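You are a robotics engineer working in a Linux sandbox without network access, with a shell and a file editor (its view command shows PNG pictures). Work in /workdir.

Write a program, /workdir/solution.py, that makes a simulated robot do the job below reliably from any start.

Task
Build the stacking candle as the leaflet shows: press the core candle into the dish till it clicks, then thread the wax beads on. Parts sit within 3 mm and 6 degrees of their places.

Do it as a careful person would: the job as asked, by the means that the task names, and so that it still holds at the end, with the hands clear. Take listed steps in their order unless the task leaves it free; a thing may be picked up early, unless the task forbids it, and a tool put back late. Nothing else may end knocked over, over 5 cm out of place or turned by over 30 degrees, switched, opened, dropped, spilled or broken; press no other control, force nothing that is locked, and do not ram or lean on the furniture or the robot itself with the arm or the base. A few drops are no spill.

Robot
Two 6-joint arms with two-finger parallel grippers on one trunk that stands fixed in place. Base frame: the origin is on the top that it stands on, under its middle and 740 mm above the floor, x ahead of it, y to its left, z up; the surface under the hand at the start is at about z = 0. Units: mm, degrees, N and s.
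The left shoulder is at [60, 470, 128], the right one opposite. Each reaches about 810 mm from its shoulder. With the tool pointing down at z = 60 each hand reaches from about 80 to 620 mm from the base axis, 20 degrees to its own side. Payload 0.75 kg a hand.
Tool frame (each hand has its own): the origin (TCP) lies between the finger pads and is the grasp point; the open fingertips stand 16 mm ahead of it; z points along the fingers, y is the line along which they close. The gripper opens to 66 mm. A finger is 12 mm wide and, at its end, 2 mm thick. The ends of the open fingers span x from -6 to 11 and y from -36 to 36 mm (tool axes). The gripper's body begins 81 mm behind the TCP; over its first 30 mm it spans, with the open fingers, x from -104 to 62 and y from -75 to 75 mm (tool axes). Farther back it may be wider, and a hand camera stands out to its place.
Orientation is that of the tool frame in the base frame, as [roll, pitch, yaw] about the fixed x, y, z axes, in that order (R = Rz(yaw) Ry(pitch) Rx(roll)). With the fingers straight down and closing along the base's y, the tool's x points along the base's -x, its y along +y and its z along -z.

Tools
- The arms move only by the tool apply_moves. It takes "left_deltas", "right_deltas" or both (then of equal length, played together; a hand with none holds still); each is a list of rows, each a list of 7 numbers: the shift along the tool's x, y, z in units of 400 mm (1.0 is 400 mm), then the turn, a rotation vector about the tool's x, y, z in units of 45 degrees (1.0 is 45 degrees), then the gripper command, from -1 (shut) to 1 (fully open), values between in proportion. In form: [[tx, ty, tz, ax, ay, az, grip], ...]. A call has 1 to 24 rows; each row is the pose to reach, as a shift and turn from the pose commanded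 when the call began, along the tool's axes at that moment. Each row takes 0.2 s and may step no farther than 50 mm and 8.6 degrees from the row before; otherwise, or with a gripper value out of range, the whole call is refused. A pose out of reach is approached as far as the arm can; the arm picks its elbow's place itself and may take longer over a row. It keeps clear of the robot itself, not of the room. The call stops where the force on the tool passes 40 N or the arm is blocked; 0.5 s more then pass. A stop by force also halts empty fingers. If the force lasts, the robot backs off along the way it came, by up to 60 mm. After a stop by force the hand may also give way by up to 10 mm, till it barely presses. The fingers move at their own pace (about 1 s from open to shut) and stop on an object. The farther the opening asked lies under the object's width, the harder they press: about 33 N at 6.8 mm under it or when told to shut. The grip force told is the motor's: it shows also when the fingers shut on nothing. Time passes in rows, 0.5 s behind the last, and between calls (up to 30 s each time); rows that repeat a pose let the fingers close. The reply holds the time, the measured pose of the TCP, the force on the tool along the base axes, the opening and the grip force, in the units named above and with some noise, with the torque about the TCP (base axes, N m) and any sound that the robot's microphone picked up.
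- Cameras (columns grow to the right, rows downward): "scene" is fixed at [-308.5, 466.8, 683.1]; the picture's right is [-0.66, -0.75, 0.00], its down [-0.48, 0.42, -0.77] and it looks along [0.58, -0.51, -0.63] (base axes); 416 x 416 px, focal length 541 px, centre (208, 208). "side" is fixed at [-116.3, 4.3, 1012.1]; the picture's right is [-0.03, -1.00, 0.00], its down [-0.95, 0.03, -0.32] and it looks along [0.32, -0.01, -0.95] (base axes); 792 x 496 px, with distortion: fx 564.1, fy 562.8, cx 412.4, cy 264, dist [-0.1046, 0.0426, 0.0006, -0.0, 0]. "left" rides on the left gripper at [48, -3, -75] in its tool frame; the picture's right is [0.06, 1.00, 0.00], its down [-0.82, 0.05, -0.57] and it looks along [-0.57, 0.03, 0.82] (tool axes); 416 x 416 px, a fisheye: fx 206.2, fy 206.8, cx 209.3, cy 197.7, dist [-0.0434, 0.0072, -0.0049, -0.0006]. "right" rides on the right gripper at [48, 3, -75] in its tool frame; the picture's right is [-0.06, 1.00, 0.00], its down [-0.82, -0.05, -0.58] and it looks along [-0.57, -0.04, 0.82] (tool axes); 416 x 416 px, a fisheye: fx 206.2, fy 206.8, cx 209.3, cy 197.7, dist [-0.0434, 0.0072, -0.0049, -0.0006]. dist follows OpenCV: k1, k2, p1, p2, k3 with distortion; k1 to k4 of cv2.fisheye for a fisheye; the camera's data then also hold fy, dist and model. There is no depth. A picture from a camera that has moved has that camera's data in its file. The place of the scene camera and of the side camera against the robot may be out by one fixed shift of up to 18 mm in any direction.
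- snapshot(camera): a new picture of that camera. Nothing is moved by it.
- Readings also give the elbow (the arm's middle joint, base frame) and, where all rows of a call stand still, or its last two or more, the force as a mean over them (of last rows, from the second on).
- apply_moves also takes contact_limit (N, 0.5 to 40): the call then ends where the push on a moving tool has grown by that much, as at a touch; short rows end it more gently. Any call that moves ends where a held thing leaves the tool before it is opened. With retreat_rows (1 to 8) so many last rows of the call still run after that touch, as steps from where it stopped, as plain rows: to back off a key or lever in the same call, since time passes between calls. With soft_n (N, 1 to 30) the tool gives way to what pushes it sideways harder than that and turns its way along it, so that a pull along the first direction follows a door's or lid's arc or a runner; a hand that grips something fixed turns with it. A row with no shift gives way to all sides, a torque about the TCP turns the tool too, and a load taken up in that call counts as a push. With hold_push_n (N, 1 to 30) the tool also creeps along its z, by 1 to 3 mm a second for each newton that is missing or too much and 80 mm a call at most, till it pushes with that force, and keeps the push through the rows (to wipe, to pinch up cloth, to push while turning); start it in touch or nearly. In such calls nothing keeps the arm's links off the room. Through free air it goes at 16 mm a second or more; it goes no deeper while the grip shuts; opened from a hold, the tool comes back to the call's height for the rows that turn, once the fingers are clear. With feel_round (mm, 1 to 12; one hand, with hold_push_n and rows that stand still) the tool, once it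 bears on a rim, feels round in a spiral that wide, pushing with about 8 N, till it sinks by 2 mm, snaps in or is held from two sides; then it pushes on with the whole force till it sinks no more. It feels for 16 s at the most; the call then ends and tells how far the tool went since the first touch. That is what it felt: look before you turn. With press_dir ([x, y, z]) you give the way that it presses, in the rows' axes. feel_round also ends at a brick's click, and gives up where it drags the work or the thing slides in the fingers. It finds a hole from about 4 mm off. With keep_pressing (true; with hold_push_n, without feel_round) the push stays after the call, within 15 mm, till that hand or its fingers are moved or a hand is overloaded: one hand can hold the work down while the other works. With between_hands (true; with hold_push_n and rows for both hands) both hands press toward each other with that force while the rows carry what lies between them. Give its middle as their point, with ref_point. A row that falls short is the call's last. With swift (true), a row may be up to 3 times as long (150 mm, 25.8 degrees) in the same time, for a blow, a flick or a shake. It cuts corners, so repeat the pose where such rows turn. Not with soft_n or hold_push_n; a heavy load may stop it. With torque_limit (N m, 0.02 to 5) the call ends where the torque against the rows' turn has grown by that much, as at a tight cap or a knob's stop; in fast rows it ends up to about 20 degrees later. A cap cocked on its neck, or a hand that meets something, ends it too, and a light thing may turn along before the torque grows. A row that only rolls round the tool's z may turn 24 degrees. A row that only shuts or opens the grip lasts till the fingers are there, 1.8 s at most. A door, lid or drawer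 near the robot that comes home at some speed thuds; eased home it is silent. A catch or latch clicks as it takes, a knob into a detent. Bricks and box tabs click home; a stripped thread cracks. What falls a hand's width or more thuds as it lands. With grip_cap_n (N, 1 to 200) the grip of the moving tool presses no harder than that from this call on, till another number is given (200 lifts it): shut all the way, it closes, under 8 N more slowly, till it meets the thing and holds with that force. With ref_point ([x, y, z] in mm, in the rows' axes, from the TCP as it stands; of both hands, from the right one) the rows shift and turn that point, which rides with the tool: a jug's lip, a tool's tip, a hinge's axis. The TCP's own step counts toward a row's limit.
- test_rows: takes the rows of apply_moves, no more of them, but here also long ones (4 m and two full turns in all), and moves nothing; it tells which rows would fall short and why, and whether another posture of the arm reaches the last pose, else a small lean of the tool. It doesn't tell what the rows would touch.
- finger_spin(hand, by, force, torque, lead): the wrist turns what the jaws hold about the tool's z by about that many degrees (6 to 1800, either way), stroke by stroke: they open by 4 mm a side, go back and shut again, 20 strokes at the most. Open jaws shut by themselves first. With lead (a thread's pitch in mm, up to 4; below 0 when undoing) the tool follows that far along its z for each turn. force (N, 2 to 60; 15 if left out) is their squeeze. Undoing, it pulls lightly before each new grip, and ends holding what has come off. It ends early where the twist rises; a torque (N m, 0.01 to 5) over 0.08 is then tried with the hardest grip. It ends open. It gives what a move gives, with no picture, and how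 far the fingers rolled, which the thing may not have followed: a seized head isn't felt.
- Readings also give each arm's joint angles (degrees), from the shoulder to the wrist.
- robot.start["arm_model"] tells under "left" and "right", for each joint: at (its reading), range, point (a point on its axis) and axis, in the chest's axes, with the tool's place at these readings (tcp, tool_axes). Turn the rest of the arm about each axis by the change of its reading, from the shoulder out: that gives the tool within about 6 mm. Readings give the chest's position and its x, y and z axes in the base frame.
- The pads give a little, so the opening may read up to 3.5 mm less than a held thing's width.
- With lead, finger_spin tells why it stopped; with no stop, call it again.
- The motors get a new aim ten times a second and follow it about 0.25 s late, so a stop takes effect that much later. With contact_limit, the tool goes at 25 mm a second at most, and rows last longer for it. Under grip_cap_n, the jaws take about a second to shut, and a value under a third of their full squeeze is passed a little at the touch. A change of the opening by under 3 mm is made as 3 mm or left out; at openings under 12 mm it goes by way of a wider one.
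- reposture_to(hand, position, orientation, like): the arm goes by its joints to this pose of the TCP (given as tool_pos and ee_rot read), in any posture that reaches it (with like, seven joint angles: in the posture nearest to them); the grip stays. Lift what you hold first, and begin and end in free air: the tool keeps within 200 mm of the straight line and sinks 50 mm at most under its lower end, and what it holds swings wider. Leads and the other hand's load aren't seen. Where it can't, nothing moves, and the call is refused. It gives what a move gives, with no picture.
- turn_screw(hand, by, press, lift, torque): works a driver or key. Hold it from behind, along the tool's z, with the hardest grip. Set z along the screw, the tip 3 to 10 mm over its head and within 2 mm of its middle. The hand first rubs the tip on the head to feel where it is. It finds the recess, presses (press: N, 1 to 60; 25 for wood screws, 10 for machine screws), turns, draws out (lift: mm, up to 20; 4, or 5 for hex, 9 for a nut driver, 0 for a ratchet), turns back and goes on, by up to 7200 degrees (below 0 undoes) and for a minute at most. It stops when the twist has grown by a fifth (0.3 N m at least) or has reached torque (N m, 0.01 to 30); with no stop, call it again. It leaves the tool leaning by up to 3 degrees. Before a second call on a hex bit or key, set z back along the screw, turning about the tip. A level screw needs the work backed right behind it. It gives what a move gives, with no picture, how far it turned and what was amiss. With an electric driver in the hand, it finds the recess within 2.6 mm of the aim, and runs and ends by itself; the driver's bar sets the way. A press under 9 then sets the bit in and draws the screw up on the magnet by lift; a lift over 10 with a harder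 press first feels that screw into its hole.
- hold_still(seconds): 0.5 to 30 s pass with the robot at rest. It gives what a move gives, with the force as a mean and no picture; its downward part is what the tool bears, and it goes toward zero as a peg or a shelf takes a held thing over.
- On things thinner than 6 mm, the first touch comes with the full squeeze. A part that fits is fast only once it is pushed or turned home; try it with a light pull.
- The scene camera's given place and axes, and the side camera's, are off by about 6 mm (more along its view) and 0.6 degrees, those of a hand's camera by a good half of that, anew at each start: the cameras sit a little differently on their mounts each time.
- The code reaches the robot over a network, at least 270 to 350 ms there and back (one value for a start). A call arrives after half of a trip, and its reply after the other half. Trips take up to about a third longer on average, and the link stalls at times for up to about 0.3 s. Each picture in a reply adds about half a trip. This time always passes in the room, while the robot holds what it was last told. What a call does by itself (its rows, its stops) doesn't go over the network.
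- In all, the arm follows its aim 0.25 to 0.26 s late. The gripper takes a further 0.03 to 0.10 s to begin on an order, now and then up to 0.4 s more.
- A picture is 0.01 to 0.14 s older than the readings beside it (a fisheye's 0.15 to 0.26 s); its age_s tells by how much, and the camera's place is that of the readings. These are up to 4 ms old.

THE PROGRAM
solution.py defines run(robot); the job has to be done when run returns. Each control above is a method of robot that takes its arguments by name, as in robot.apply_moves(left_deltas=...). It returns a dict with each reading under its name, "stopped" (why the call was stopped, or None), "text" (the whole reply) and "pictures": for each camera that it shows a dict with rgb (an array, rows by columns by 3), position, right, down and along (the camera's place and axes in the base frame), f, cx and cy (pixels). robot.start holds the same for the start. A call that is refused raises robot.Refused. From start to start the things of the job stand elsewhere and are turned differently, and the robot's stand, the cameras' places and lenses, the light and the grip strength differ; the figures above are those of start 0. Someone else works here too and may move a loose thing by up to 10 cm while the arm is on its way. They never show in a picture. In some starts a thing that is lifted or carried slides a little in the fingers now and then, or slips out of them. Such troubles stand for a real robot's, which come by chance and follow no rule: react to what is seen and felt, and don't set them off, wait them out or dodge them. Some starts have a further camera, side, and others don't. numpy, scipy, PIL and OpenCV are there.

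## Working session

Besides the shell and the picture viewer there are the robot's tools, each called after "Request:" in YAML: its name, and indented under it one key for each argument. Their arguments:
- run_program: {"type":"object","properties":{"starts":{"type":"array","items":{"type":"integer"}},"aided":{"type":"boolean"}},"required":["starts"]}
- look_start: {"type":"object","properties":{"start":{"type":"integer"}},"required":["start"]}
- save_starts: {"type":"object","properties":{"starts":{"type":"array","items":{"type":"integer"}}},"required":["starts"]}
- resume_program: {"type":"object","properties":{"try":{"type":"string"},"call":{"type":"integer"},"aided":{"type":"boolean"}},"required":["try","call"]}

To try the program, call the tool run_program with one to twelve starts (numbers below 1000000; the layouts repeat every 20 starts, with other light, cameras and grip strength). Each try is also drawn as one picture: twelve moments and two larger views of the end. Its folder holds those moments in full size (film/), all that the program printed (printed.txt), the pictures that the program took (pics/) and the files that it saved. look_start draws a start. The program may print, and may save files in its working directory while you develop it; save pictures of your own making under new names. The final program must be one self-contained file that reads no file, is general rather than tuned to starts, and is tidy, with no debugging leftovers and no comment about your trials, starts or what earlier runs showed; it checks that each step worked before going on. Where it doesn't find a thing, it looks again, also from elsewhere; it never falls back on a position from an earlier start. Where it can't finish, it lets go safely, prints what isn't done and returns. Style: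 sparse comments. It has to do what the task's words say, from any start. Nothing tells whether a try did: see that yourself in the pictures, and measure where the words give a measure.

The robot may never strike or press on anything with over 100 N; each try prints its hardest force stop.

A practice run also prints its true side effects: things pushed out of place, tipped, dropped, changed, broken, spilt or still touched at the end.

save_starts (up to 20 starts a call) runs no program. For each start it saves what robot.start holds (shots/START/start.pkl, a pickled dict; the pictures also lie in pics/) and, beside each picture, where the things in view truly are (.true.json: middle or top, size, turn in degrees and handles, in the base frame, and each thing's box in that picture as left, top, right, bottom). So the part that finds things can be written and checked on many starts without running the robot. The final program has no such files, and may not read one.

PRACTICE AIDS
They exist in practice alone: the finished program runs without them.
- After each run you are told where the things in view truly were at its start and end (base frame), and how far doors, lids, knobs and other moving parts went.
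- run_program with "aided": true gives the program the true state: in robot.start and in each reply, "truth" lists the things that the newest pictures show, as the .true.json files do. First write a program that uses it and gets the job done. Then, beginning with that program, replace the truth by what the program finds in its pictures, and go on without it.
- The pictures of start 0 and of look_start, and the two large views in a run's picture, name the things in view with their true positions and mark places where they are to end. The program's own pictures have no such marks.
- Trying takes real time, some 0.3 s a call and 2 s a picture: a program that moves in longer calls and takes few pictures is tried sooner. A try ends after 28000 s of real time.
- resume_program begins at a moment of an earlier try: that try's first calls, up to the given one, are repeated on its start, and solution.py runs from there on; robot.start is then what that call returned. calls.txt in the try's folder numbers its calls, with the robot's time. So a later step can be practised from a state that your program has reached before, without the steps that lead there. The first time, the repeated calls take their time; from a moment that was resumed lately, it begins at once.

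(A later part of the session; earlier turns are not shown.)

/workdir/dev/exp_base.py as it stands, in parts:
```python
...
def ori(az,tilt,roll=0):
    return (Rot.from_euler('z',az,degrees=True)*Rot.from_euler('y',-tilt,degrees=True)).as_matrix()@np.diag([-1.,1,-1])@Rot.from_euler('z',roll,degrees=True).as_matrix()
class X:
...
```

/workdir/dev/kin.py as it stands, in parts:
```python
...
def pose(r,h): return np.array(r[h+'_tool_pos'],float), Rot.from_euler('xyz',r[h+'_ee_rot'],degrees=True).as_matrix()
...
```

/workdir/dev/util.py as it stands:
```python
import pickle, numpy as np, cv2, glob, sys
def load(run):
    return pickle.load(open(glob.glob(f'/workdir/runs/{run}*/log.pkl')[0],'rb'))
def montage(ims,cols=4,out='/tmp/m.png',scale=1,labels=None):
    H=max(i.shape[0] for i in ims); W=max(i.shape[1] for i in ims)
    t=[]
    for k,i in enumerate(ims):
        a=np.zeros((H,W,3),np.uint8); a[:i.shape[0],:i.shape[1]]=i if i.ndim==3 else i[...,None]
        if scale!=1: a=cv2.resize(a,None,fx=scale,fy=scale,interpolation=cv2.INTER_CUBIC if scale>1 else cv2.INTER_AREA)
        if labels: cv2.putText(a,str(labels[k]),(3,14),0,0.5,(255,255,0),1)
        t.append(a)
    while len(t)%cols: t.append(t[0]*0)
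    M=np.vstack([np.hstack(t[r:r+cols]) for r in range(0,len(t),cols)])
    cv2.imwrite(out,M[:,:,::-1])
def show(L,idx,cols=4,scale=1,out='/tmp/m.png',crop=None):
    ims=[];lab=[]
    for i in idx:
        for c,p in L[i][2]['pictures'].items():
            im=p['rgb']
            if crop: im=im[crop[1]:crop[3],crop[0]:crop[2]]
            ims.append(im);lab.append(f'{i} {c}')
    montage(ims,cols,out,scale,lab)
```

Request:
run_program:
  starts: [0,38,2,13,7,10,24,19]
  aided: true

```text
start 0: the program ran to its end; ended at 200 s after 128 calls; force stops 0; side effects: none; picture: runs/007_start0/film.png
truly, at the start (base frame, mm): candle dish middle [296.0, 50.0, 26.0], turned -97.0 degrees; pink fluted bead middle [371.0, -245.0, 20.0], turned -133.0 degrees; yellow hexagon bead middle [252.0, -121.0, 21.0], turned -3.0 degrees; green ball bead middle [170.0, 33.0, 29.0], turned 17.0 degrees; white disc bead middle [162.0, 257.0, 14.0], turned -56.0 degrees; purple square bead middle [207.0, -237.0, 13.0], turned -10.0 degrees; orange disc bead middle [280.0, 248.0, 19.0], turned -170.0 degrees; blue cone bead middle [409.0, -60.0, 25.0], turned -139.0 degrees; core candle middle [381.0, 171.0, 113.0], turned -97.0 degrees; grooved post middle [408.0, -395.0, 81.0], turned -90.0 degrees; grooved post middle [348.0, -395.0, 81.0], turned -90.0 degrees; grooved post middle [288.0, -395.0, 81.0], turned -90.0 degrees; lantern roof middle [368.0, -520.0, 40.0], turned -90.0 degrees; grooved post middle [228.0, -395.0, 81.0], turned -90.0 degrees; beeswax candle middle [233.0, -480.0, 43.0], turned -90.0 degrees; candle cup middle [233.0, -570.0, 24.0], turned -90.0 degrees
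truly, at the end (base frame, mm): candle dish middle [296.0, 50.0, 26.0], turned -97.0 degrees; pink fluted bead middle [371.0, -245.0, 20.0], turned -133.0 degrees; yellow hexagon bead middle [252.0, -121.0, 21.0], turned -3.0 degrees; green ball bead middle [170.0, 33.0, 29.0], turned 17.0 degrees; white disc bead middle [162.0, 257.0, 14.0], turned -56.0 degrees; purple square bead middle [207.0, -237.0, 13.0], turned -10.0 degrees; orange disc bead middle [280.0, 248.0, 19.0], turned -170.0 degrees; blue cone bead middle [409.0, -60.0, 25.0], turned -139.0 degrees; core candle middle [381.0, 171.0, 113.0], turned -97.0 degrees; grooved post middle [228.0, -395.0, 81.0], turned -90.0 degrees; grooved post middle [288.0, -395.0, 81.0], turned -90.0 degrees; beeswax candle middle [233.0, -480.0, 43.0], turned -90.0 degrees; grooved post middle [348.0, -395.0, 81.0], turned -90.0 degrees; candle cup middle [233.0, -570.0, 24.0], turned -90.0 degrees; grooved post middle [408.0, -395.0, 81.0], turned -90.0 degrees; lantern roof middle [368.0, -520.0, 40.0], turned -90.0 degrees

start 38: the program ran to its end; ended at 159 s after 101 calls; force stops 0; side effects: none; picture: runs/007_start38/film.png
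truly, at the start (base frame, mm): candle dish middle [298.0, -51.0, 26.0], turned -86.0 degrees; pink fluted bead middle [159.0, -212.0, 20.0], turned -125.0 degrees; yellow hexagon bead middle [379.0, -175.0, 21.0], turned -48.0 degrees; green ball bead middle [379.0, -311.0, 29.0], turned 30.0 degrees; white disc bead middle [303.0, 206.0, 19.0], turned -178.0 degrees; purple square bead middle [455.0, -329.0, 19.0], turned -179.0 degrees; orange disc bead middle [420.0, 39.0, 19.0], turned -92.0 degrees; blue cone bead middle [428.0, -66.0, 25.0], turned -97.0 degrees; core candle middle [359.0, 83.0, 113.0], turned -86.0 degrees; stacking candle work board middle [298.0, -51.0, 17.0], turned -86.0 degrees; stacking candle leaflet middle [582.0, -20.0, 133.0], turned -90.0 degrees; grooved post middle [348.0, -395.0, 81.0], turned -90.0 degrees; grooved post middle [288.0, -395.0, 81.0], turned -90.0 degrees; grooved post middle [408.0, -395.0, 81.0], turned -90.0 degrees; grooved post middle [228.0, -395.0, 81.0], turned -90.0 degrees; beeswax candle middle [233.0, -480.0, 43.0], turned -90.0 degrees
truly, at the end (base frame, mm): candle dish middle [298.0, -51.0, 26.0], turned -86.0 degrees; pink fluted bead middle [159.0, -212.0, 20.0], turned -125.0 degrees; yellow hexagon bead middle [379.0, -175.0, 21.0], turned -48.0 degrees; green ball bead middle [379.0, -311.0, 29.0], turned 30.0 degrees; white disc bead middle [303.0, 206.0, 19.0], turned -178.0 degrees; purple square bead middle [455.0, -329.0, 19.0], turned -179.0 degrees; orange disc bead middle [420.0, 39.0, 19.0], turned -92.0 degrees; blue cone bead middle [428.0, -66.0, 25.0], turned -97.0 degrees; core candle middle [359.0, 83.0, 113.0], turned -86.0 degrees; grooved post middle [228.0, -395.0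, 81.0], turned -90.0 degrees; grooved post middle [288.0, -395.0, 81.0], turned -90.0 degrees; grooved post middle [348.0, -395.0, 81.0], turned -90.0 degrees; beeswax candle middle [233.0, -480.0, 43.0], turned -90.0 degrees; grooved post middle [408.0, -395.0, 81.0], turned -90.0 degrees; candle cup middle [233.0, -570.0, 24.0], turned -90.0 degrees; lantern roof middle [368.0, -520.0, 40.0], turned -90.0 degrees
STOP clock: 84.9
left_tool_pos: [198.8, 343.8, 291.2]
left_ee_rot: [-179.2, 1.8, 168.9]
left_ft_force: [-1.6, 3.5, -5.5]
left_torque: [0.08, 0.06, 0.01]
left_gripper_width: 65.9
left_grip_force: 0.1
left_joint angles: [42.5, -32.1, 0.0, 107.2, -0.2, 103.0, 31.3]
left_elbow: [-20.2, 544.0, 413.8]
right_tool_pos: [300.5, -331.7, 312.7]
right_ee_rot: [180.0, -0.5, -149.8]
right_ft_force: [-0.5, 0.4, -0.3]
right_torque: [0.0, 0.04, -0.02]
right_gripper_width: 65.9
right_grip_force: 0.1
right_joint angles: [29.9, -13.2, 0.0, 88.0, 0.0, 105.7, -0.4]
right_elbow: [51.0, -474.9, 433.9]
left joints allow a turn about the tool's z of: [200.0, -140.0]
the left upper arm leant on something, up to 26 N
chest position: [-0.1, 0.1, 127.9]
chest axes: [[1.0, 0.0001, 0.0], [-0.0001, 1.0, 0.0], [0.0, 0.0, 1.0]]
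stops so far: 1
stopped in row 8 (left hand): the arm was blocked; the commanded pose is now the measured one

start 2: the program ran to its end; ended at 166 s after 110 calls; force stops 0; side effects: none; picture: runs/007_start2/film.png
truly, at the start (base frame, mm): candle dish middle [355.0, -31.0, 26.0], turned -90.0 degrees; pink fluted bead middle [482.0, -313.0, 21.0], turned 103.0 degrees; yellow hexagon bead middle [432.0, 196.0, 21.0], turned 37.0 degrees; green ball bead middle [453.0, -141.0, 29.0], turned -71.0 degrees; white disc bead middle [197.0, 149.0, 14.0], turned -21.0 degrees; purple square bead middle [323.0, -221.0, 24.0], turned -161.0 degrees; orange disc bead middle [380.0, 292.0, 8.0], turned -56.0 degrees; blue cone bead middle [190.0, -198.0, 14.0], turned -18.0 degrees; core candle middle [425.0, 99.0, 113.0], turned -90.0 degrees; stacking candle work board middle [355.0, -31.0, 17.0], turned -90.0 degrees; stacking candle leaflet middle [630.0, -29.0, 133.0], turned -90.0 degrees; grooved post middle [278.0, -395.0, 81.0], turned -90.0 degrees; grooved post middle [338.0, -395.0, 81.0], turned -90.0 degrees; grooved post middle [398.0, -395.0, 81.0], turned -90.0 degrees; grooved post middle [458.0, -395.0, 81.0], turned -90.0 degrees
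truly, at the end (base frame, mm): candle dish middle [355.0, -31.0, 26.0], turned -90.0 degrees; pink fluted bead middle [482.0, -313.0, 21.0], turned 103.0 degrees; yellow hexagon bead middle [432.0, 196.0, 21.0], turned 37.0 degrees; green ball bead middle [453.0, -141.0, 29.0], turned -71.0 degrees; white disc bead middle [197.0, 149.0, 14.0], turned -21.0 degrees; purple square bead middle [323.0, -221.0, 24.0], turned -161.0 degrees; orange disc bead middle [380.0, 292.0, 8.0], turned -56.0 degrees; blue cone bead middle [190.0, -198.0, 14.0], turned -18.0 degrees; core candle middle [425.0, 99.0, 113.0], turned -90.0 degrees; grooved post middle [278.0, -395.0, 81.0], turned -90.0 degrees; grooved post middle [338.0, -395.0, 81.0], turned -90.0 degrees; grooved post middle [398.0, -395.0, 81.0], turned -90.0 degrees; beeswax candle middle [283.0, -480.0, 43.0], turned -90.0 degrees; grooved post middle [458.0, -395.0, 81.0], turned -90.0 degrees; candle cup middle [283.0, -570.0, 24.0], turned -90.0 degrees; lantern roof middle [418.0, -520.0, 40.0], turned -90.0 degrees

start 13: the program ran to its end; ended at 168 s after 113 calls; force stops 1, the hardest at 54 N; side effects: none; picture: runs/007_start13/film.png
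truly, at the start (base frame, mm): candle dish middle [287.0, -46.0, 26.0], turned -95.0 degrees; pink fluted bead middle [166.0, -34.0, 23.0], turned 101.0 degrees; yellow hexagon bead middle [228.0, 290.0, 10.0], turned -93.0 degrees; green ball bead middle [228.0, -163.0, 29.0], turned -82.0 degrees; white disc bead middle [320.0, 296.0, 8.0], turned -118.0 degrees; purple square bead middle [365.0, -234.0, 24.0], turned 12.0 degrees; orange disc bead middle [317.0, 143.0, 19.0], turned 153.0 degrees; blue cone bead middle [293.0, -190.0, 25.0], turned -22.0 degrees; core candle middle [368.0, 77.0, 113.0], turned -95.0 degrees; stacking candle work board middle [287.0, -46.0, 17.0], turned -95.0 degrees; stacking candle leaflet middle [572.0, -34.0, 133.0], turned -92.0 degrees; grooved post middle [288.0, -395.0, 81.0], turned -90.0 degrees; grooved post middle [348.0, -395.0, 81.0], turned -90.0 degrees; grooved post middle [228.0, -395.0, 81.0], turned -90.0 degrees; grooved post middle [408.0, -395.0, 81.0], turned -90.0 degrees
truly, at the end (base frame, mm): candle dish middle [287.0, -46.0, 26.0], turned -95.0 degrees; pink fluted bead middle [166.0, -34.0, 23.0], turned 101.0 degrees; yellow hexagon bead middle [238.0, 364.0, 10.0], turned -104.0 degrees; green ball bead middle [226.0, -164.0, 29.0], turned -87.0 degrees; white disc bead middle [320.0, 296.0, 8.0], turned -118.0 degrees; purple square bead middle [365.0, -234.0, 24.0], turned 12.0 degrees; orange disc bead middle [317.0, 143.0, 19.0], turned 153.0 degrees; blue cone bead middle [293.0, -190.0, 25.0], turned -22.0 degrees; core candle middle [368.0, 77.0, 113.0], turned -97.0 degrees; grooved post middle [288.0, -395.0, 81.0], turned -90.0 degrees; grooved post middle [228.0, -395.0, 81.0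], turned -90.0 degrees; grooved post middle [348.0, -395.0, 81.0], turned -90.0 degrees; grooved post middle [408.0, -395.0, 81.0], turned -90.0 degrees; beeswax candle middle [233.0, -480.0, 43.0], turned -90.0 degrees; lantern roof middle [368.0, -520.0, 40.0], turned -90.0 degrees; candle cup middle [233.0, -570.0, 24.0], turned -90.0 degrees
STOP clock: 61.1
left_tool_pos: [176.1, 290.6, 270.1]
left_ee_rot: [-179.0, 2.2, 137.9]
left_ft_force: [0.7, 0.0, -2.6]
left_mean force: [2.33, -4.81, 4.12]
left_torque: [-0.18, -0.06, -0.04]
left_gripper_width: 65.6
left_grip_force: 0.0
left_joint angles: [56.8, -28.5, 0.0, 109.0, 0.4, 97.1, 14.7]
left_elbow: [10.0, 546.1, 420.2]
right_tool_pos: [299.5, -331.3, 274.2]
right_ee_rot: [179.5, -0.4, -149.7]
right_ft_force: [1.9, 0.9, 1.6]
right_mean force: [0.98, 0.62, 0.82]
right_torque: [-0.09, 0.16, -0.03]
right_gripper_width: 66.0
right_grip_force: 0.0
right_joint angles: [29.7, -14.8, 0.0, 97.0, 0.5, 98.2, -0.6]
right_elbow: [44.0, -478.9, 432.9]
left joints allow a turn about the tool's z of: [190.0, -160.0]
the left upper arm leant on something, up to 51 N
chest position: [0.1, -0.0, 128.0]
chest axes: [[1.0, 0.0, 0.0], [0.0, 1.0, 0.0001], [0.0, -0.0001, 1.0]]
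hardest press of base, trunk or arm so far: 47 N
stops so far: 1
stopped in row 6 (left hand): the arm was blocked (upper arm on something outside); the commanded pose is now the measured one
STOP clock: 74.8
left_tool_pos: [322.3, 27.2, 144.7]
left_ee_rot: [175.5, 7.7, 110.5]
left_ft_force: [-3.0, 7.7, -3.0]
left_torque: [-0.14, -0.11, -0.05]
left_gripper_width: 65.6
left_grip_force: 0.1
left_joint angles: [60.6, 26.5, 0.0, 68.8, -3.4, 76.5, -8.1]
left_elbow: [151.9, 306.9, 370.0]
right_tool_pos: [299.6, -331.3, 273.8]
right_ee_rot: [179.5, -0.3, -149.7]
right_ft_force: [1.5, 0.5, 1.2]
right_torque: [-0.08, 0.16, 0.01]
right_gripper_width: 66.0
right_grip_force: 0.0
right_joint angles: [29.7, -14.8, 0.0, 97.1, 0.5, 98.1, -0.6]
right_elbow: [43.0, -480.0, 433.1]
left joints allow a turn about the tool's z of: [160.0, -180.0]
chest position: [0.1, -0.0, 128.0]
chest axes: [[1.0, 0.0, 0.0], [0.0, 1.0, 0.0], [0.0, 0.0, 1.0]]
hardest press of base, trunk or arm so far: 47 N
stops so far: 2, the hardest at 54 N
stopped in row 3 (left hand): the force on the tool passed its limit at 54 N (the readings are from after the stop); the commanded pose is now the measured one

start 7: the program ran to its end; ended at 151 s after 95 calls; force stops 0; side effects: none; picture: runs/007_start7/film.png
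truly, at the start (base frame, mm): candle dish middle [238.0, -13.0, 26.0], turned -94.0 degrees; pink fluted bead middle [377.0, -296.0, 18.0], turned 126.0 degrees; yellow hexagon bead middle [104.0, 69.0, 21.0], turned -170.0 degrees; green ball bead middle [15.0, -187.0, 18.0], turned 28.0 degrees; white disc bead middle [303.0, 234.0, 19.0], turned -83.0 degrees; purple square bead middle [97.0, -73.0, 24.0], turned -29.0 degrees; orange disc bead middle [174.0, 158.0, 19.0], turned -144.0 degrees; blue cone bead middle [352.0, 67.0, 25.0], turned 72.0 degrees; core candle middle [317.0, 112.0, 113.0], turned -94.0 degrees; grooved post middle [408.0, -395.0, 81.0], turned -90.0 degrees; grooved post middle [348.0, -395.0, 81.0], turned -90.0 degrees; grooved post middle [288.0, -395.0, 81.0], turned -90.0 degrees; lantern roof middle [368.0, -520.0, 40.0], turned -90.0 degrees; grooved post middle [228.0, -395.0, 81.0], turned -90.0 degrees; beeswax candle middle [233.0, -480.0, 43.0], turned -90.0 degrees; candle cup middle [233.0, -570.0, 24.0], turned -90.0 degrees
truly, at the end (base frame, mm): candle dish middle [238.0, -13.0, 26.0], turned -94.0 degrees; pink fluted bead middle [377.0, -296.0, 18.0], turned 126.0 degrees; yellow hexagon bead middle [104.0, 69.0, 21.0], turned -170.0 degrees; green ball bead middle [15.0, -187.0, 18.0], turned 28.0 degrees; white disc bead middle [303.0, 234.0, 19.0], turned -83.0 degrees; purple square bead middle [97.0, -73.0, 24.0], turned -29.0 degrees; orange disc bead middle [174.0, 158.0, 19.0], turned -144.0 degrees; blue cone bead middle [352.0, 67.0, 25.0], turned 72.0 degrees; core candle middle [317.0, 112.0, 113.0], turned -94.0 degrees; grooved post middle [228.0, -395.0, 81.0], turned -90.0 degrees; grooved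 post middle [288.0, -395.0, 81.0], turned -90.0 degrees; grooved post middle [348.0, -395.0, 81.0], turned -90.0 degrees; beeswax candle middle [233.0, -480.0, 43.0], turned -90.0 degrees; grooved post middle [408.0, -395.0, 81.0], turned -90.0 degrees; candle cup middle [233.0, -570.0, 24.0], turned -90.0 degrees; lantern roof middle [368.0, -520.0, 40.0], turned -90.0 degrees

start 10: the program ran to its end; ended at 171 s after 116 calls; force stops 0; side effects: none; picture: runs/007_start10/film.png
truly, at the start (base frame, mm): candle dish middle [272.0, 46.0, 26.0], turned -80.0 degrees; pink fluted bead middle [247.0, -115.0, 23.0], turned -52.0 degrees; yellow hexagon bead middle [235.0, 253.0, 21.0], turned -141.0 degrees; green ball bead middle [150.0, -59.0, 29.0], turned -140.0 degrees; white disc bead middle [156.0, 28.0, 19.0], turned 101.0 degrees; purple square bead middle [402.0, -62.0, 24.0], turned 157.0 degrees; orange disc bead middle [105.0, 318.0, 8.0], turned -141.0 degrees; blue cone bead middle [318.0, -73.0, 25.0], turned -55.0 degrees; core candle middle [317.0, 186.0, 113.0], turned -80.0 degrees; grooved post middle [408.0, -345.0, 81.0], turned -90.0 degrees; grooved post middle [348.0, -345.0, 81.0], turned -90.0 degrees; lantern roof middle [368.0, -470.0, 40.0], turned -90.0 degrees; grooved post middle [288.0, -345.0, 81.0], turned -90.0 degrees; beeswax candle middle [233.0, -430.0, 43.0], turned -90.0 degrees; grooved post middle [228.0, -345.0, 81.0], turned -90.0 degrees; candle cup middle [233.0, -520.0, 24.0], turned -90.0 degrees
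truly, at the end (base frame, mm): candle dish middle [272.0, 46.0, 26.0], turned -80.0 degrees; pink fluted bead middle [247.0, -115.0, 23.0], turned -52.0 degrees; yellow hexagon bead middle [235.0, 253.0, 21.0], turned -141.0 degrees; green ball bead middle [150.0, -59.0, 29.0], turned -140.0 degrees; white disc bead middle [156.0, 28.0, 19.0], turned 101.0 degrees; purple square bead middle [402.0, -62.0, 24.0], turned 157.0 degrees; orange disc bead middle [105.0, 318.0, 8.0], turned -141.0 degrees; blue cone bead middle [318.0, -73.0, 25.0], turned -55.0 degrees; core candle middle [317.0, 186.0, 113.0], turned -80.0 degrees; grooved post middle [228.0, -345.0, 81.0], turned -90.0 degrees; beeswax candle middle [233.0, -430.0, 43.0], turned -90.0 degrees; grooved post middle [288.0, -345.0, 81.0], turned -90.0 degrees; candle cup middle [233.0, -520.0, 24.0], turned -90.0 degrees; grooved post middle [348.0, -345.0, 81.0], turned -90.0 degrees; lantern roof middle [368.0, -470.0, 40.0], turned -90.0 degrees; grooved post middle [408.0, -345.0, 81.0], turned -90.0 degrees

start 24: the program ran to its end; ended at 179 s after 119 calls; force stops 1, the hardest at 40 N; side effects: none; picture: runs/007_start24/film.png
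truly, at the start (base frame, mm): candle dish middle [284.0, 12.0, 26.0], turned -84.0 degrees; pink fluted bead middle [275.0, -155.0, 23.0], turned 27.0 degrees; yellow hexagon bead middle [136.0, -199.0, 10.0], turned -72.0 degrees; green ball bead middle [395.0, -126.0, 29.0], turned -118.0 degrees; white disc bead middle [300.0, 258.0, 19.0], turned -74.0 degrees; purple square bead middle [285.0, -228.0, 24.0], turned 99.0 degrees; orange disc bead middle [149.0, 55.0, 19.0], turned -127.0 degrees; blue cone bead middle [177.0, -57.0, 25.0], turned -112.0 degrees; core candle middle [339.0, 149.0, 113.0], turned -84.0 degrees; stacking candle work board middle [284.0, 12.0, 17.0], turned -84.0 degrees; stacking candle leaflet middle [578.0, -15.0, 133.0], turned -89.0 degrees; grooved post middle [348.0, -395.0, 81.0], turned -90.0 degrees; grooved post middle [288.0, -395.0, 81.0], turned -90.0 degrees; grooved post middle [408.0, -395.0, 81.0], turned -90.0 degrees; grooved post middle [228.0, -395.0, 81.0], turned -90.0 degrees
truly, at the end (base frame, mm): candle dish middle [284.0, 12.0, 26.0], turned -84.0 degrees; pink fluted bead middle [275.0, -155.0, 23.0], turned 27.0 degrees; yellow hexagon bead middle [137.0, -199.0, 10.0], turned -72.0 degrees; green ball bead middle [395.0, -126.0, 29.0], turned -118.0 degrees; white disc bead middle [300.0, 258.0, 19.0], turned -74.0 degrees; purple square bead middle [285.0, -228.0, 24.0], turned 99.0 degrees; orange disc bead middle [149.0, 55.0, 19.0], turned -127.0 degrees; blue cone bead middle [177.0, -57.0, 25.0], turned -112.0 degrees; core candle middle [339.0, 149.0, 113.0], turned -84.0 degrees; grooved post middle [288.0, -395.0, 81.0], turned -90.0 degrees; grooved post middle [228.0, -395.0,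 81.0], turned -90.0 degrees; grooved post middle [348.0, -395.0, 81.0], turned -90.0 degrees; grooved post middle [408.0, -395.0, 81.0], turned -90.0 degrees; beeswax candle middle [233.0, -480.0, 43.0], turned -90.0 degrees; lantern roof middle [368.0, -520.0, 40.0], turned -90.0 degrees; candle cup middle [233.0, -570.0, 24.0], turned -90.0 degrees
STOP clock: 149.9
left_tool_pos: [208.1, 412.3, 290.5]
left_ee_rot: [-177.9, 2.8, 174.2]
left_ft_force: [1.0, 0.4, 0.4]
left_mean force: [0.65, -0.15, 0.88]
left_torque: [0.02, 0.05, -0.01]
left_gripper_width: 66.0
left_grip_force: 0.0
left_joint angles: [19.6, -38.2, 0.0, 110.9, 1.4, 104.1, 14.2]
left_elbow: [-69.9, 516.9, 400.9]
right_tool_pos: [127.2, -194.6, 35.9]
right_ee_rot: [-179.0, 1.6, -91.5]
right_ft_force: [-1.2, 0.9, 3.1]
right_mean force: [-0.55, -1.18, 7.92]
right_torque: [0.24, -0.23, 0.05]
right_gripper_width: 66.0
right_grip_force: 0.0
right_joint angles: [76.8, -2.0, 0.0, 132.5, -0.9, 47.8, -11.1]
right_elbow: [71.0, -422.0, 430.1]
right joints allow a turn about the tool's z of: [180.0, -160.0]
chest position: [-0.0, 0.2, 128.2]
chest axes: [[1.0, 0.0, 0.0], [0.0, 1.0, 0.0], [0.0, 0.0, 1.0]]
stops so far: 1, the hardest at 40 N
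stopped in row 5 (right hand): the force on the tool passed its limit at 40 N (the readings are from after the stop); the commanded pose is now the measured one

start 19: the program ran to its end; ended at 183 s after 119 calls; force stops 0; side effects: none; picture: runs/007_start19/film.png
truly, at the start (base frame, mm): candle dish middle [337.0, -51.0, 26.0], turned -90.0 degrees; pink fluted bead middle [301.0, -187.0, 23.0], turned -18.0 degrees; yellow hexagon bead middle [324.0, 147.0, 21.0], turned 164.0 degrees; green ball bead middle [176.0, 125.0, 21.0], turned -25.0 degrees; white disc bead middle [426.0, 240.0, 15.0], turned -28.0 degrees; purple square bead middle [215.0, -25.0, 24.0], turned 82.0 degrees; orange disc bead middle [212.0, 236.0, 15.0], turned 67.0 degrees; blue cone bead middle [188.0, -166.0, 22.0], turned -22.0 degrees; core candle middle [407.0, 79.0, 113.0], turned -90.0 degrees; stacking candle work board middle [337.0, -51.0, 17.0], turned -90.0 degrees; stacking candle leaflet middle [618.0, -28.0, 133.0], turned -90.0 degrees; grooved post middle [278.0, -395.0, 81.0], turned -90.0 degrees; grooved post middle [338.0, -395.0, 81.0], turned -90.0 degrees; grooved post middle [398.0, -395.0, 81.0], turned -90.0 degrees; grooved post middle [458.0, -395.0, 81.0], turned -90.0 degrees
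truly, at the end (base frame, mm): candle dish middle [337.0, -51.0, 26.0], turned -90.0 degrees; pink fluted bead middle [301.0, -187.0, 23.0], turned -19.0 degrees; yellow hexagon bead middle [324.0, 147.0, 21.0], turned 164.0 degrees; green ball bead middle [176.0, 125.0, 21.0], turned -25.0 degrees; white disc bead middle [426.0, 240.0, 15.0], turned -28.0 degrees; purple square bead middle [215.0, -25.0, 24.0], turned 82.0 degrees; orange disc bead middle [212.0, 236.0, 15.0], turned 67.0 degrees; blue cone bead middle [188.0, -166.0, 22.0], turned -22.0 degrees; core candle middle [407.0, 79.0, 113.0], turned -90.0 degrees; grooved post middle [278.0, -395.0, 81.0], turned -90.0 degrees; grooved post middle [338.0, -395.0, 81.0], turned -90.0 degrees; grooved post middle [398.0, -395.0, 81.0], turned -90.0 degrees; beeswax candle middle [283.0, -480.0, 43.0], turned -90.0 degrees; grooved post middle [458.0, -395.0, 81.0], turned -90.0 degrees; candle cup middle [283.0, -570.0, 24.0], turned -90.0 degrees; lantern roof middle [418.0, -520.0, 40.0], turned -90.0 degrees
STOP clock: 95.9
left_tool_pos: [191.3, 376.6, 289.6]
left_ee_rot: [-178.9, 2.5, 166.2]
left_ft_force: [-1.7, 4.0, -5.0]
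left_torque: [0.09, 0.21, -0.08]
left_gripper_width: 66.0
left_grip_force: 0.1
left_joint angles: [35.3, -37.5, 0.0, 110.6, 0.1, 104.2, 21.5]
left_elbow: [-49.9, 548.0, 401.7]
right_tool_pos: [298.6, -332.9, 270.4]
right_ee_rot: [179.8, -0.1, -149.9]
right_ft_force: [0.0, 0.8, 0.0]
right_torque: [-0.04, 0.05, 0.0]
right_gripper_width: 66.0
right_grip_force: 0.0
right_joint angles: [29.7, -15.4, 0.0, 98.3, 0.2, 97.3, -0.4]
right_elbow: [41.0, -481.0, 433.0]
left joints allow a turn about the tool's z of: [190.0, -150.0]
the left upper arm leant on something, up to 19 N
chest position: [0.0, 0.1, 128.0]
chest axes: [[1.0, 0.0001, 0.0], [-0.0001, 1.0, 0.0], [0.0, 0.0, 1.0]]
stops so far: 1
stopped in row 9 (left hand): the arm was blocked; the commanded pose is now the measured one
```

```bash
cd /workdir
cd dev; python3 -c "
from util import *
from kin import *
import json
# top-down rectification of side views
ims=[];lab=[]
xs=np.arange(800,-300,-4.);ys=np.arange(800,-700,-4.)
G=np.stack([*np.meshgrid(xs,ys,indexing='ij'),np.zeros((len(xs),len(ys)))],-1)
for s in range(20):
    c=pickle.load(open(f'/workdir/shots/{s}/start.pkl','rb'))['pictures']['side']
    R=np.array([c['right'],c['down'],c['along']]); X=(G-c['position'])@R.T; x=X[...,:2]/X[...,2:]; r2=(x**2).sum(-1,keepdims=True)
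    x=x*(1+c['dist'][0]*r2+c['dist'][1]*r2**2)
    im=cv2.remap(c['rgb'],(x[...,0]*c['f']+c['cx']).astype('f4'),(x[...,1]*c['fy']+c['cy']).astype('f4'),1)
    for y in (600,): cv2.line(im,(int((800-y)/4),0),(int((800-y)/4),300),(255,0,0),1)
    cv2.line(im,(0,25),(400,25),(255,0,0),1)
    ims.append(im);lab.append(s)
montage(ims,4,labels=lab)
"
```

```text
(no output)
```

View /tmp/m.png

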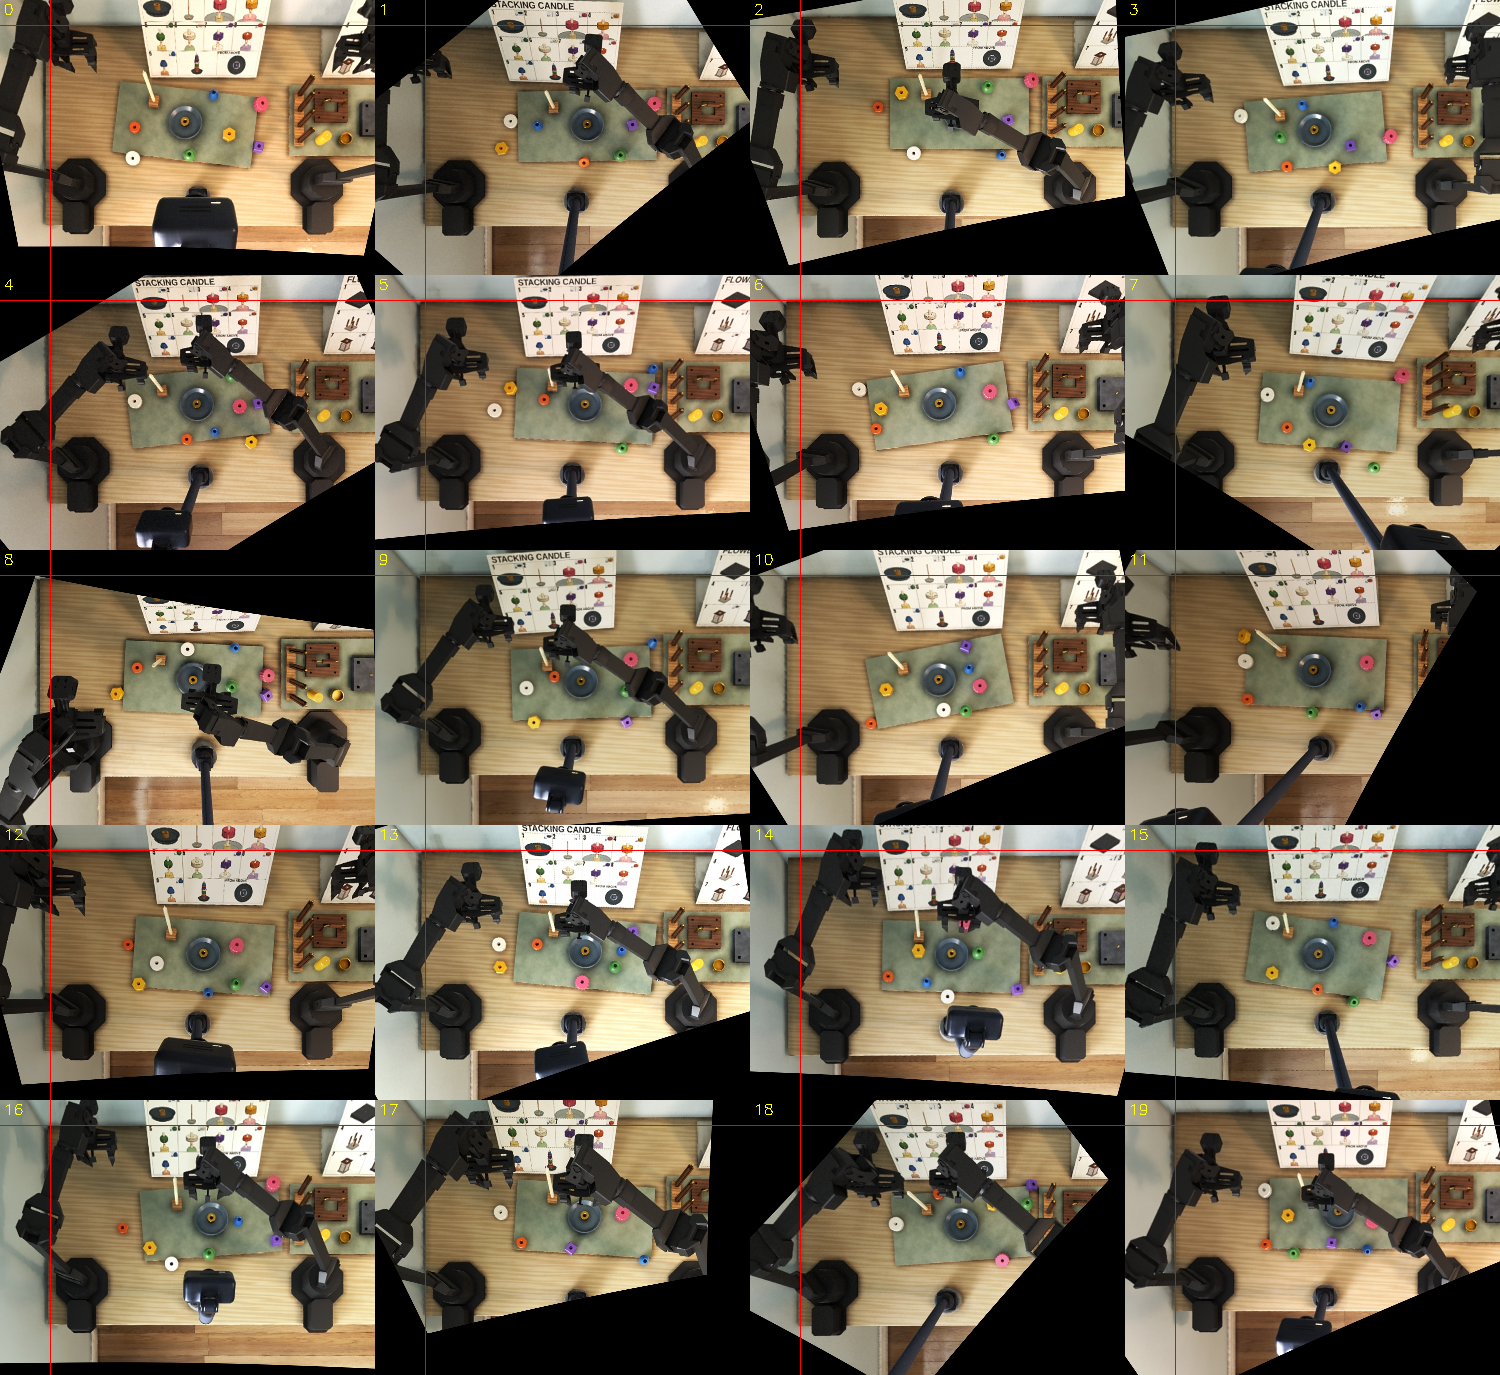

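```bash
cd /workdir/dev; cat > t3.py <<'EOF'
from util import *; from kin import *
ims=[];lab=[]
for run in ('007_start0','007_start19','007_start10','007_start24'):
    L=load(run); last=None
    for i,(n,k,r) in enumerate(L):
        if 'clock' in r: last=r
        if n=='snapshot' and k['camera'] in('left','right'):
            h=k['camera']; p,R=pose(last,h)
            if p[2]<100:
                im=r['pictures'][h]['rgb'][20:220,108:308]
                ims.append(im); lab.append(f'{run[9:]}:{i} z{p[2]:.0f}')
print(len(ims))
montage(ims[:40],8,labels=lab)
EOF
python3 t3.py
```

```text
42
```

View /tmp/m.png

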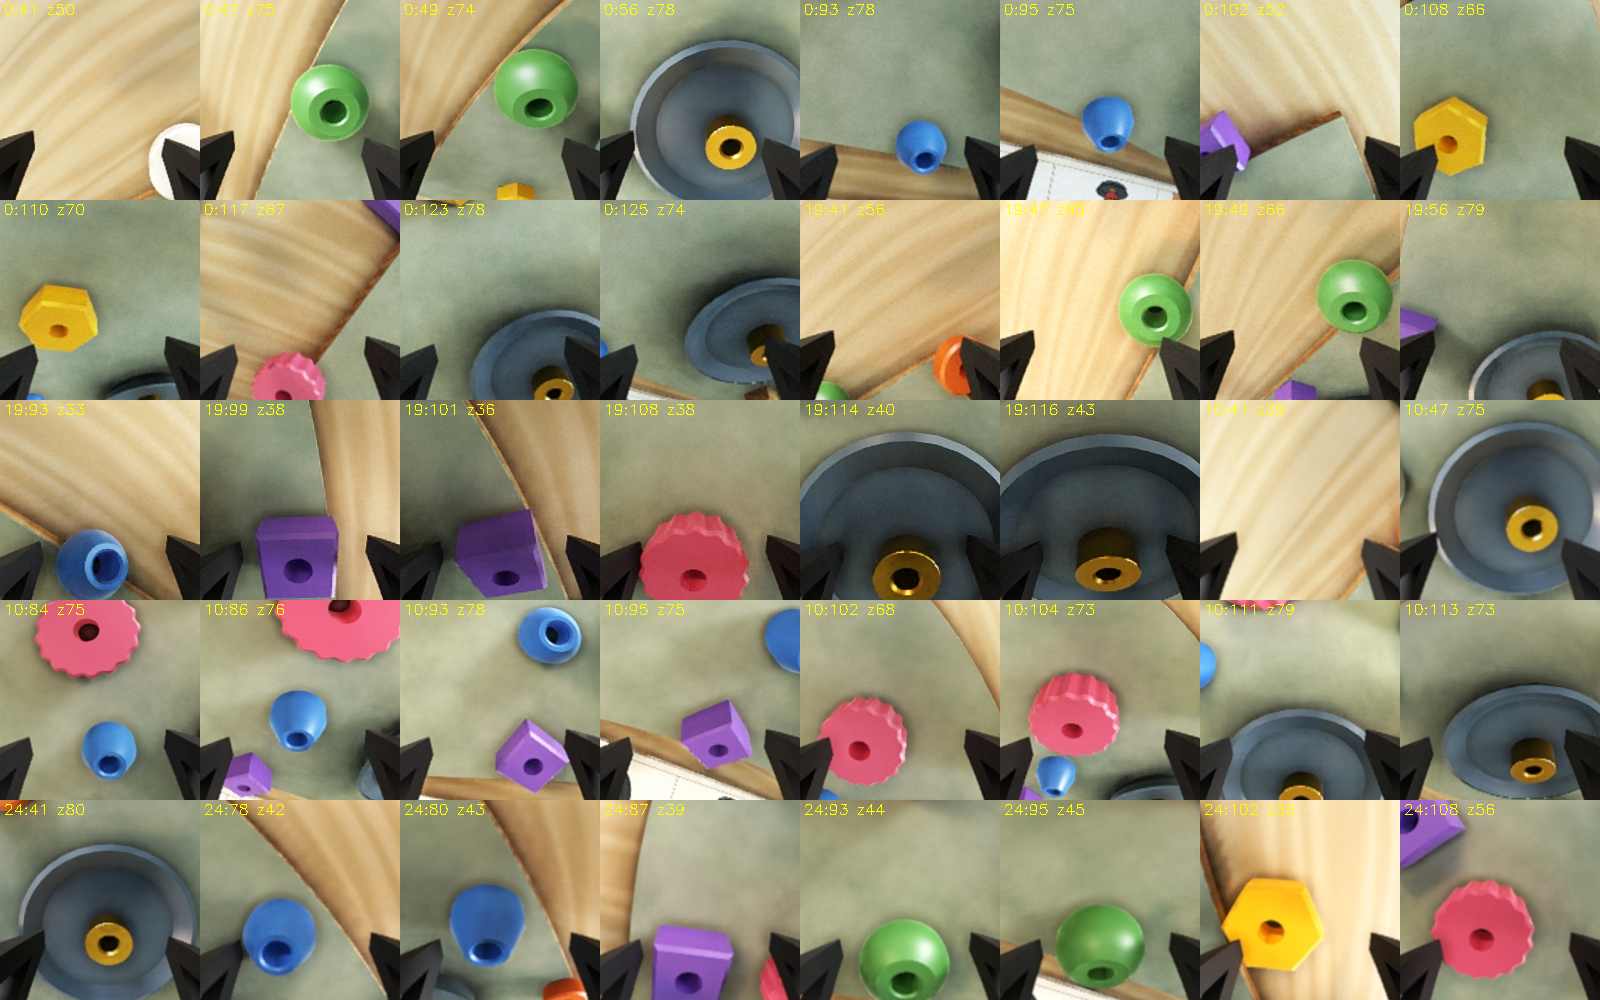

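```bash
cd /workdir/dev; cat > t4.py <<'EOF'
from util import *; from kin import *
np.set_printoptions(precision=1,suppress=True,linewidth=200)
for run in ('007_start0','007_start19','007_start24','007_start10'):
    L=load(run); print(run)
    cmd={h:(pose(L[0][2],h)[0],ori(0,0)) for h in ('left','right')}; prev={h:np.zeros(3) for h in cmd}
    for i,(n,k,r) in enumerate(L):
        if n!='apply_moves': continue
        h='left' if 'left_deltas' in k else 'right'
        row=np.array(k[h+'_deltas'][-1]); p0,R0=cmd[h]
        cmd[h]=(p0+R0@row[:3]*400,R0@rot(row[3:6]*45))
        ex=[l for l in r['text'].split('\n') if not l.startswith(('left_','right_','chest','clock','stops')) and 'joints allow' not in l]
        e=pose(r,h)[0]-cmd[h][0]
        if ex or np.abs(e-prev[h]).max()>28: print(i,h,cmd[h][0],e,np.array(r[h+'_joint angles']),ex)
        prev[h]=e
EOF
python3 t4.py | cut -c1-330
```

```text
007_start0
25 left [330. -40. 290.] [-10.3  18.3 -14. ] [ 63.9  42.4   0.   15.8  -5.2 105.8  10.5] ['left hand out of reach, approached as far as the arm can: row 4 (row 4: the arm is stretched; short by 13.0 mm and 5.0 degrees)']
37 left [162. 257. 290.] [-64.5 -17.9 -16.6] [ 83.4 -24.5   0.  105.5  -3.1  96.9  36.5] []
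43 left [170.  33. 290.] [-20.7  -3.7 -11.6] [ 79.7  19.1   0.   54.4  -2.7 104.4   2.5] []
64 left [300. 400. 310.] [-94.7  16.  -18.7] [ 18.8 -38.9   0.  111.1   1.3 104.5  13.8] []
83 right [330.  40. 290.] [-13.1 -22.9   3.9] [ 63.9  40.7   0.   15.5  -4.8 106.    9.8] ['right hand out of reach, approached as far as the arm can: row 4 (row 4: the arm is stretched; short by 11.0 mm and 4.0 degrees)']
98 right [ 207. -237.  290.] [-58.    5.4 -16.9] [ 71.1 -20.2   0.  102.1  -2.   96.6   7.8] []
119 right [296.  50. 290.] [ -4.6 -80.6  -3. ] [ 62.9  41.2   0.   13.8  -2.  122.6   2.5] ['right hand out of reach, approached as far as the arm can: row 7 (row 7: the arm is stretched; short by 27.0 mm and 3.0 degrees)']
128 right [ 300. -400.  310.] [-139.4  -61.5  -22.9] [  1.  -48.6   0.  116.    2.  109.9   3.2] []
007_start19
2 right [289.3 -24.1 310. ] [ -1.1  -2.3 -39.1] [ 62.8  41.8   0.   16.3   0.1 122.   62.7] ['right hand out of reach, approached as far as the arm can: row 1 (row 1: the arm is stretched; short by 9.0 mm and 0.0 degrees)']
25 left [330. -40. 290.] [-12.2  23.    3.4] [ 63.8  41.    0.   15.   -5.  106.4  10.3] ['left hand out of reach, approached as far as the arm can: row 4 (row 4: the arm is stretched; short by 12.0 mm and 5.0 degrees)']
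37 left [212. 236. 290.] [-57.1  -5.4 -17.9] [ 70.2 -20.1   0.  102.2  -2.3  95.8  30.2] []
52 left [337. -51. 290.] [-70.8  69.   -0.7] [ 66.2  40.3   0.   15.   -2.1 121.6  -8.4] ['left hand out of reach, approached as far as the arm can: row 5 (row 5: joint 5 at its end (1 is at the shoulder); short by 33.0 mm and 0.0 degrees)']
64 left [300. 400. 310.] [-108.7  -23.4  -20.4] [ 35.3 -37.5   0.  110.6   0.1 104.2  21.5] ['the left upper arm leant on something, up to 19 N', 'stopped in row 9 (left hand): the arm was blocked; the commanded pose is now the measured one']
65 right [ 300. -280.  310.] [ -2.2  -5.7 -39. ] [ 37.7 -10.6   0.   93.6   0.1  97.1  -0.2] ['the left upper arm leant on something, up to 5 N']
67 right [ 180. -220.  320.] [  1.1  -0.7 -43.5] [ 64.2 -14.5   0.   96.3  -0.2  98.8 -19.7] ['the left upper arm leant on something, up to 5 N']
69 right [ 330. -160.  300.] [ -2.9  -2.9 -39.8] [49.  10.   0.  71.   0.  99.  44.7] ['the left upper arm leant on something, up to 5 N']
71 right [ 400. -200.  300.] [  0.7  -0.2 -49.8] [38.4  9.3  0.  74.4 -0.1 87.9  0.1] ['the left upper arm leant on something, up to 5 N']
73 right [250. -80. 300.] [ -0.4  -5.  -38.1] [ 64.   15.1   0.   63.5  -0.4 101.6  69.8] ['the left upper arm leant on something, up to 5 N']
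83 right [330.  40. 290.] [ -3.5  -6.1 -39. ] [ 62.5  45.6   0.   14.8  -1.1 104.2   2. ] ['right hand out of reach, approached as far as the arm can: row 5 (row 5: the arm is stretched; short by 6.0 mm and 2.0 degrees)']
007_start24
2 right [348.9 -63.3 310. ] [ -1.3  -1.4 -40.5] [ 54.6  42.3   0.   15.6   0.  123.   54.5] ['right hand out of reach, approached as far as the arm can: row 1 (row 1: joint 5 at its end (1 is at the shoulder); short by 7.0 mm and 0.0 degrees)']
25 left [330. -40. 290.] [-12.4  23.7   3.8] [ 63.8  40.8   0.   15.3  -4.9 106.3   9.7] ['left hand out of reach, approached as far as the arm can: row 4 (row 4: the arm is stretched; short by 11.0 mm and 4.0 degrees)']
49 left [300. 400. 310.] [-88.6  11.  -19.3] [ 19.8 -37.5   0.  110.5   1.2 103.9  14.2] []
68 right [330.  40. 290.] [ -4.3  -5.9 -39.9] [ 62.6  45.5   0.   15.2  -1.1 104.1   1.9] ['right hand out of reach, approached as far as the arm can: row 5 (row 5: the arm is stretched; short by 6.0 mm and 2.0 degrees)']
101 right [ 136. -199.   60.] [ -8.8   4.4 -24.1] [ 76.8  -2.    0.  132.5  -0.9  47.8 -11.1] ['stopped in row 5 (right hand): the force on the tool passed its limit at 40 N (the readings are from after the stop); the commanded pose is now the measured one']
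110 right [284.  12. 290.] [ -7.7 -27.6 -15.4] [ 64.6  41.5   0.   16.1  -0.3 120.6  -4.9] ['right hand out of reach, approached as far as the arm can: row 5 (row 5: joint 5 at its end (1 is at the shoulder); short by 21.0 mm and 1.0 degrees)']
007_start10
25 left [330. -40. 290.] [-11.   22.3   1.4] [ 63.7  40.4   0.   16.7  -4.7 105.2   9.7] ['left hand out of reach, approached as far as the arm can: row 4 (row 4: the arm is stretched; short by 11.0 mm and 4.0 degrees)']
37 left [105. 318. 290.] [-70.5 -27.8 -21.9] [101.8 -33.6   0.  112.7  -3.4 100.   44.9] []
43 left [272.  46. 290.] [-26.1  12.6  -7.4] [ 66.5  19.8   0.   52.3  -1.9 105.5   1.3] []
55 left [300. 400. 310.] [-87.1  11.3 -19.6] [ 19.6 -37.3   0.  110.4   1.1 103.7  14. ] []
74 right [330.  40. 290.] [-13.7 -22.4  -1. ] [ 64.   41.6   0.   14.7  -5.1 106.9   9.8] ['right hand out of reach, approached as far as the arm can: row 4 (row 4: the arm is stretched; short by 11.0 mm and 4.0 degrees)']
98 right [ 247. -115.  290.] [-36.1  -2.3 -18.7] [67.7  4.7  0.  76.  -1.6 98.3  0.1] []
107 right [272.  46. 290.] [-24.7 -56.8  -3.7] [ 68.5  40.7   0.   14.9  -2.1 122.2  -7.6] ['right hand out of reach, approached as far as the arm can: row 4 (row 4: the arm is stretched; short by 15.0 mm and 1.0 degrees)']
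116 right [ 300. -400.  310.] [-125.7  -54.3  -18.9] [  4.6 -45.8   0.  114.2   1.9 108.9   1.9] []
```

```bash
cd /workdir
cd dev; cat > t5.py <<'EOF'
from util import *; from kin import *
import matplotlib; matplotlib.use('Agg')
EOF
python3 t5.py; cat > t5.py <<'EOF'
from util import *; from kin import *
ims=[];lab=[]
for run in sorted(glob.glob('/workdir/runs/007_*')):
    L=load(run.split('/')[-1]+'/../'+run.split('/')[-1]) if 0 else pickle.load(open(run+'/log.pkl','rb'))
    for h in ('left','right'):
        S=[r['pictures'][h]['rgb'] for n,k,r in L if n=='snapshot' and k['camera']==h]
        im=S[4]
        a=np.log(cv2.GaussianBlur(im,(0,0),1).astype('f4')+8); ok=(im.max(-1)>60)
        u=(a[...,0]-a[...,1])[ok]; v=(a[...,2]-a[...,1])[ok]; col=im[ok]
        P=np.zeros((250,250,3),np.uint8); x=np.clip((u+0.9)*110,0,249).astype(int); y=np.clip((1.0-v)*80,0,249).astype(int)
        cv2.line(P,(99,0),(99,249),(70,70,70)); cv2.line(P,(0,80),(249,80),(70,70,70)); P[y,x]=col
        ims+= [cv2.resize(im,(250,250),interpolation=cv2.INTER_AREA),P]; lab+=[run[-7:]+h,'']
montage(ims[:30],6,labels=lab)
EOF
python3 t5.py
```

```text
Traceback (most recent call last):
  File "/workdir/dev/t5.py", line 2, in <module>
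    import matplotlib; matplotlib.use('Agg')
    ^^^^^^^^^^^^^^^^^
ModuleNotFoundError: No module named 'matplotlib'
```

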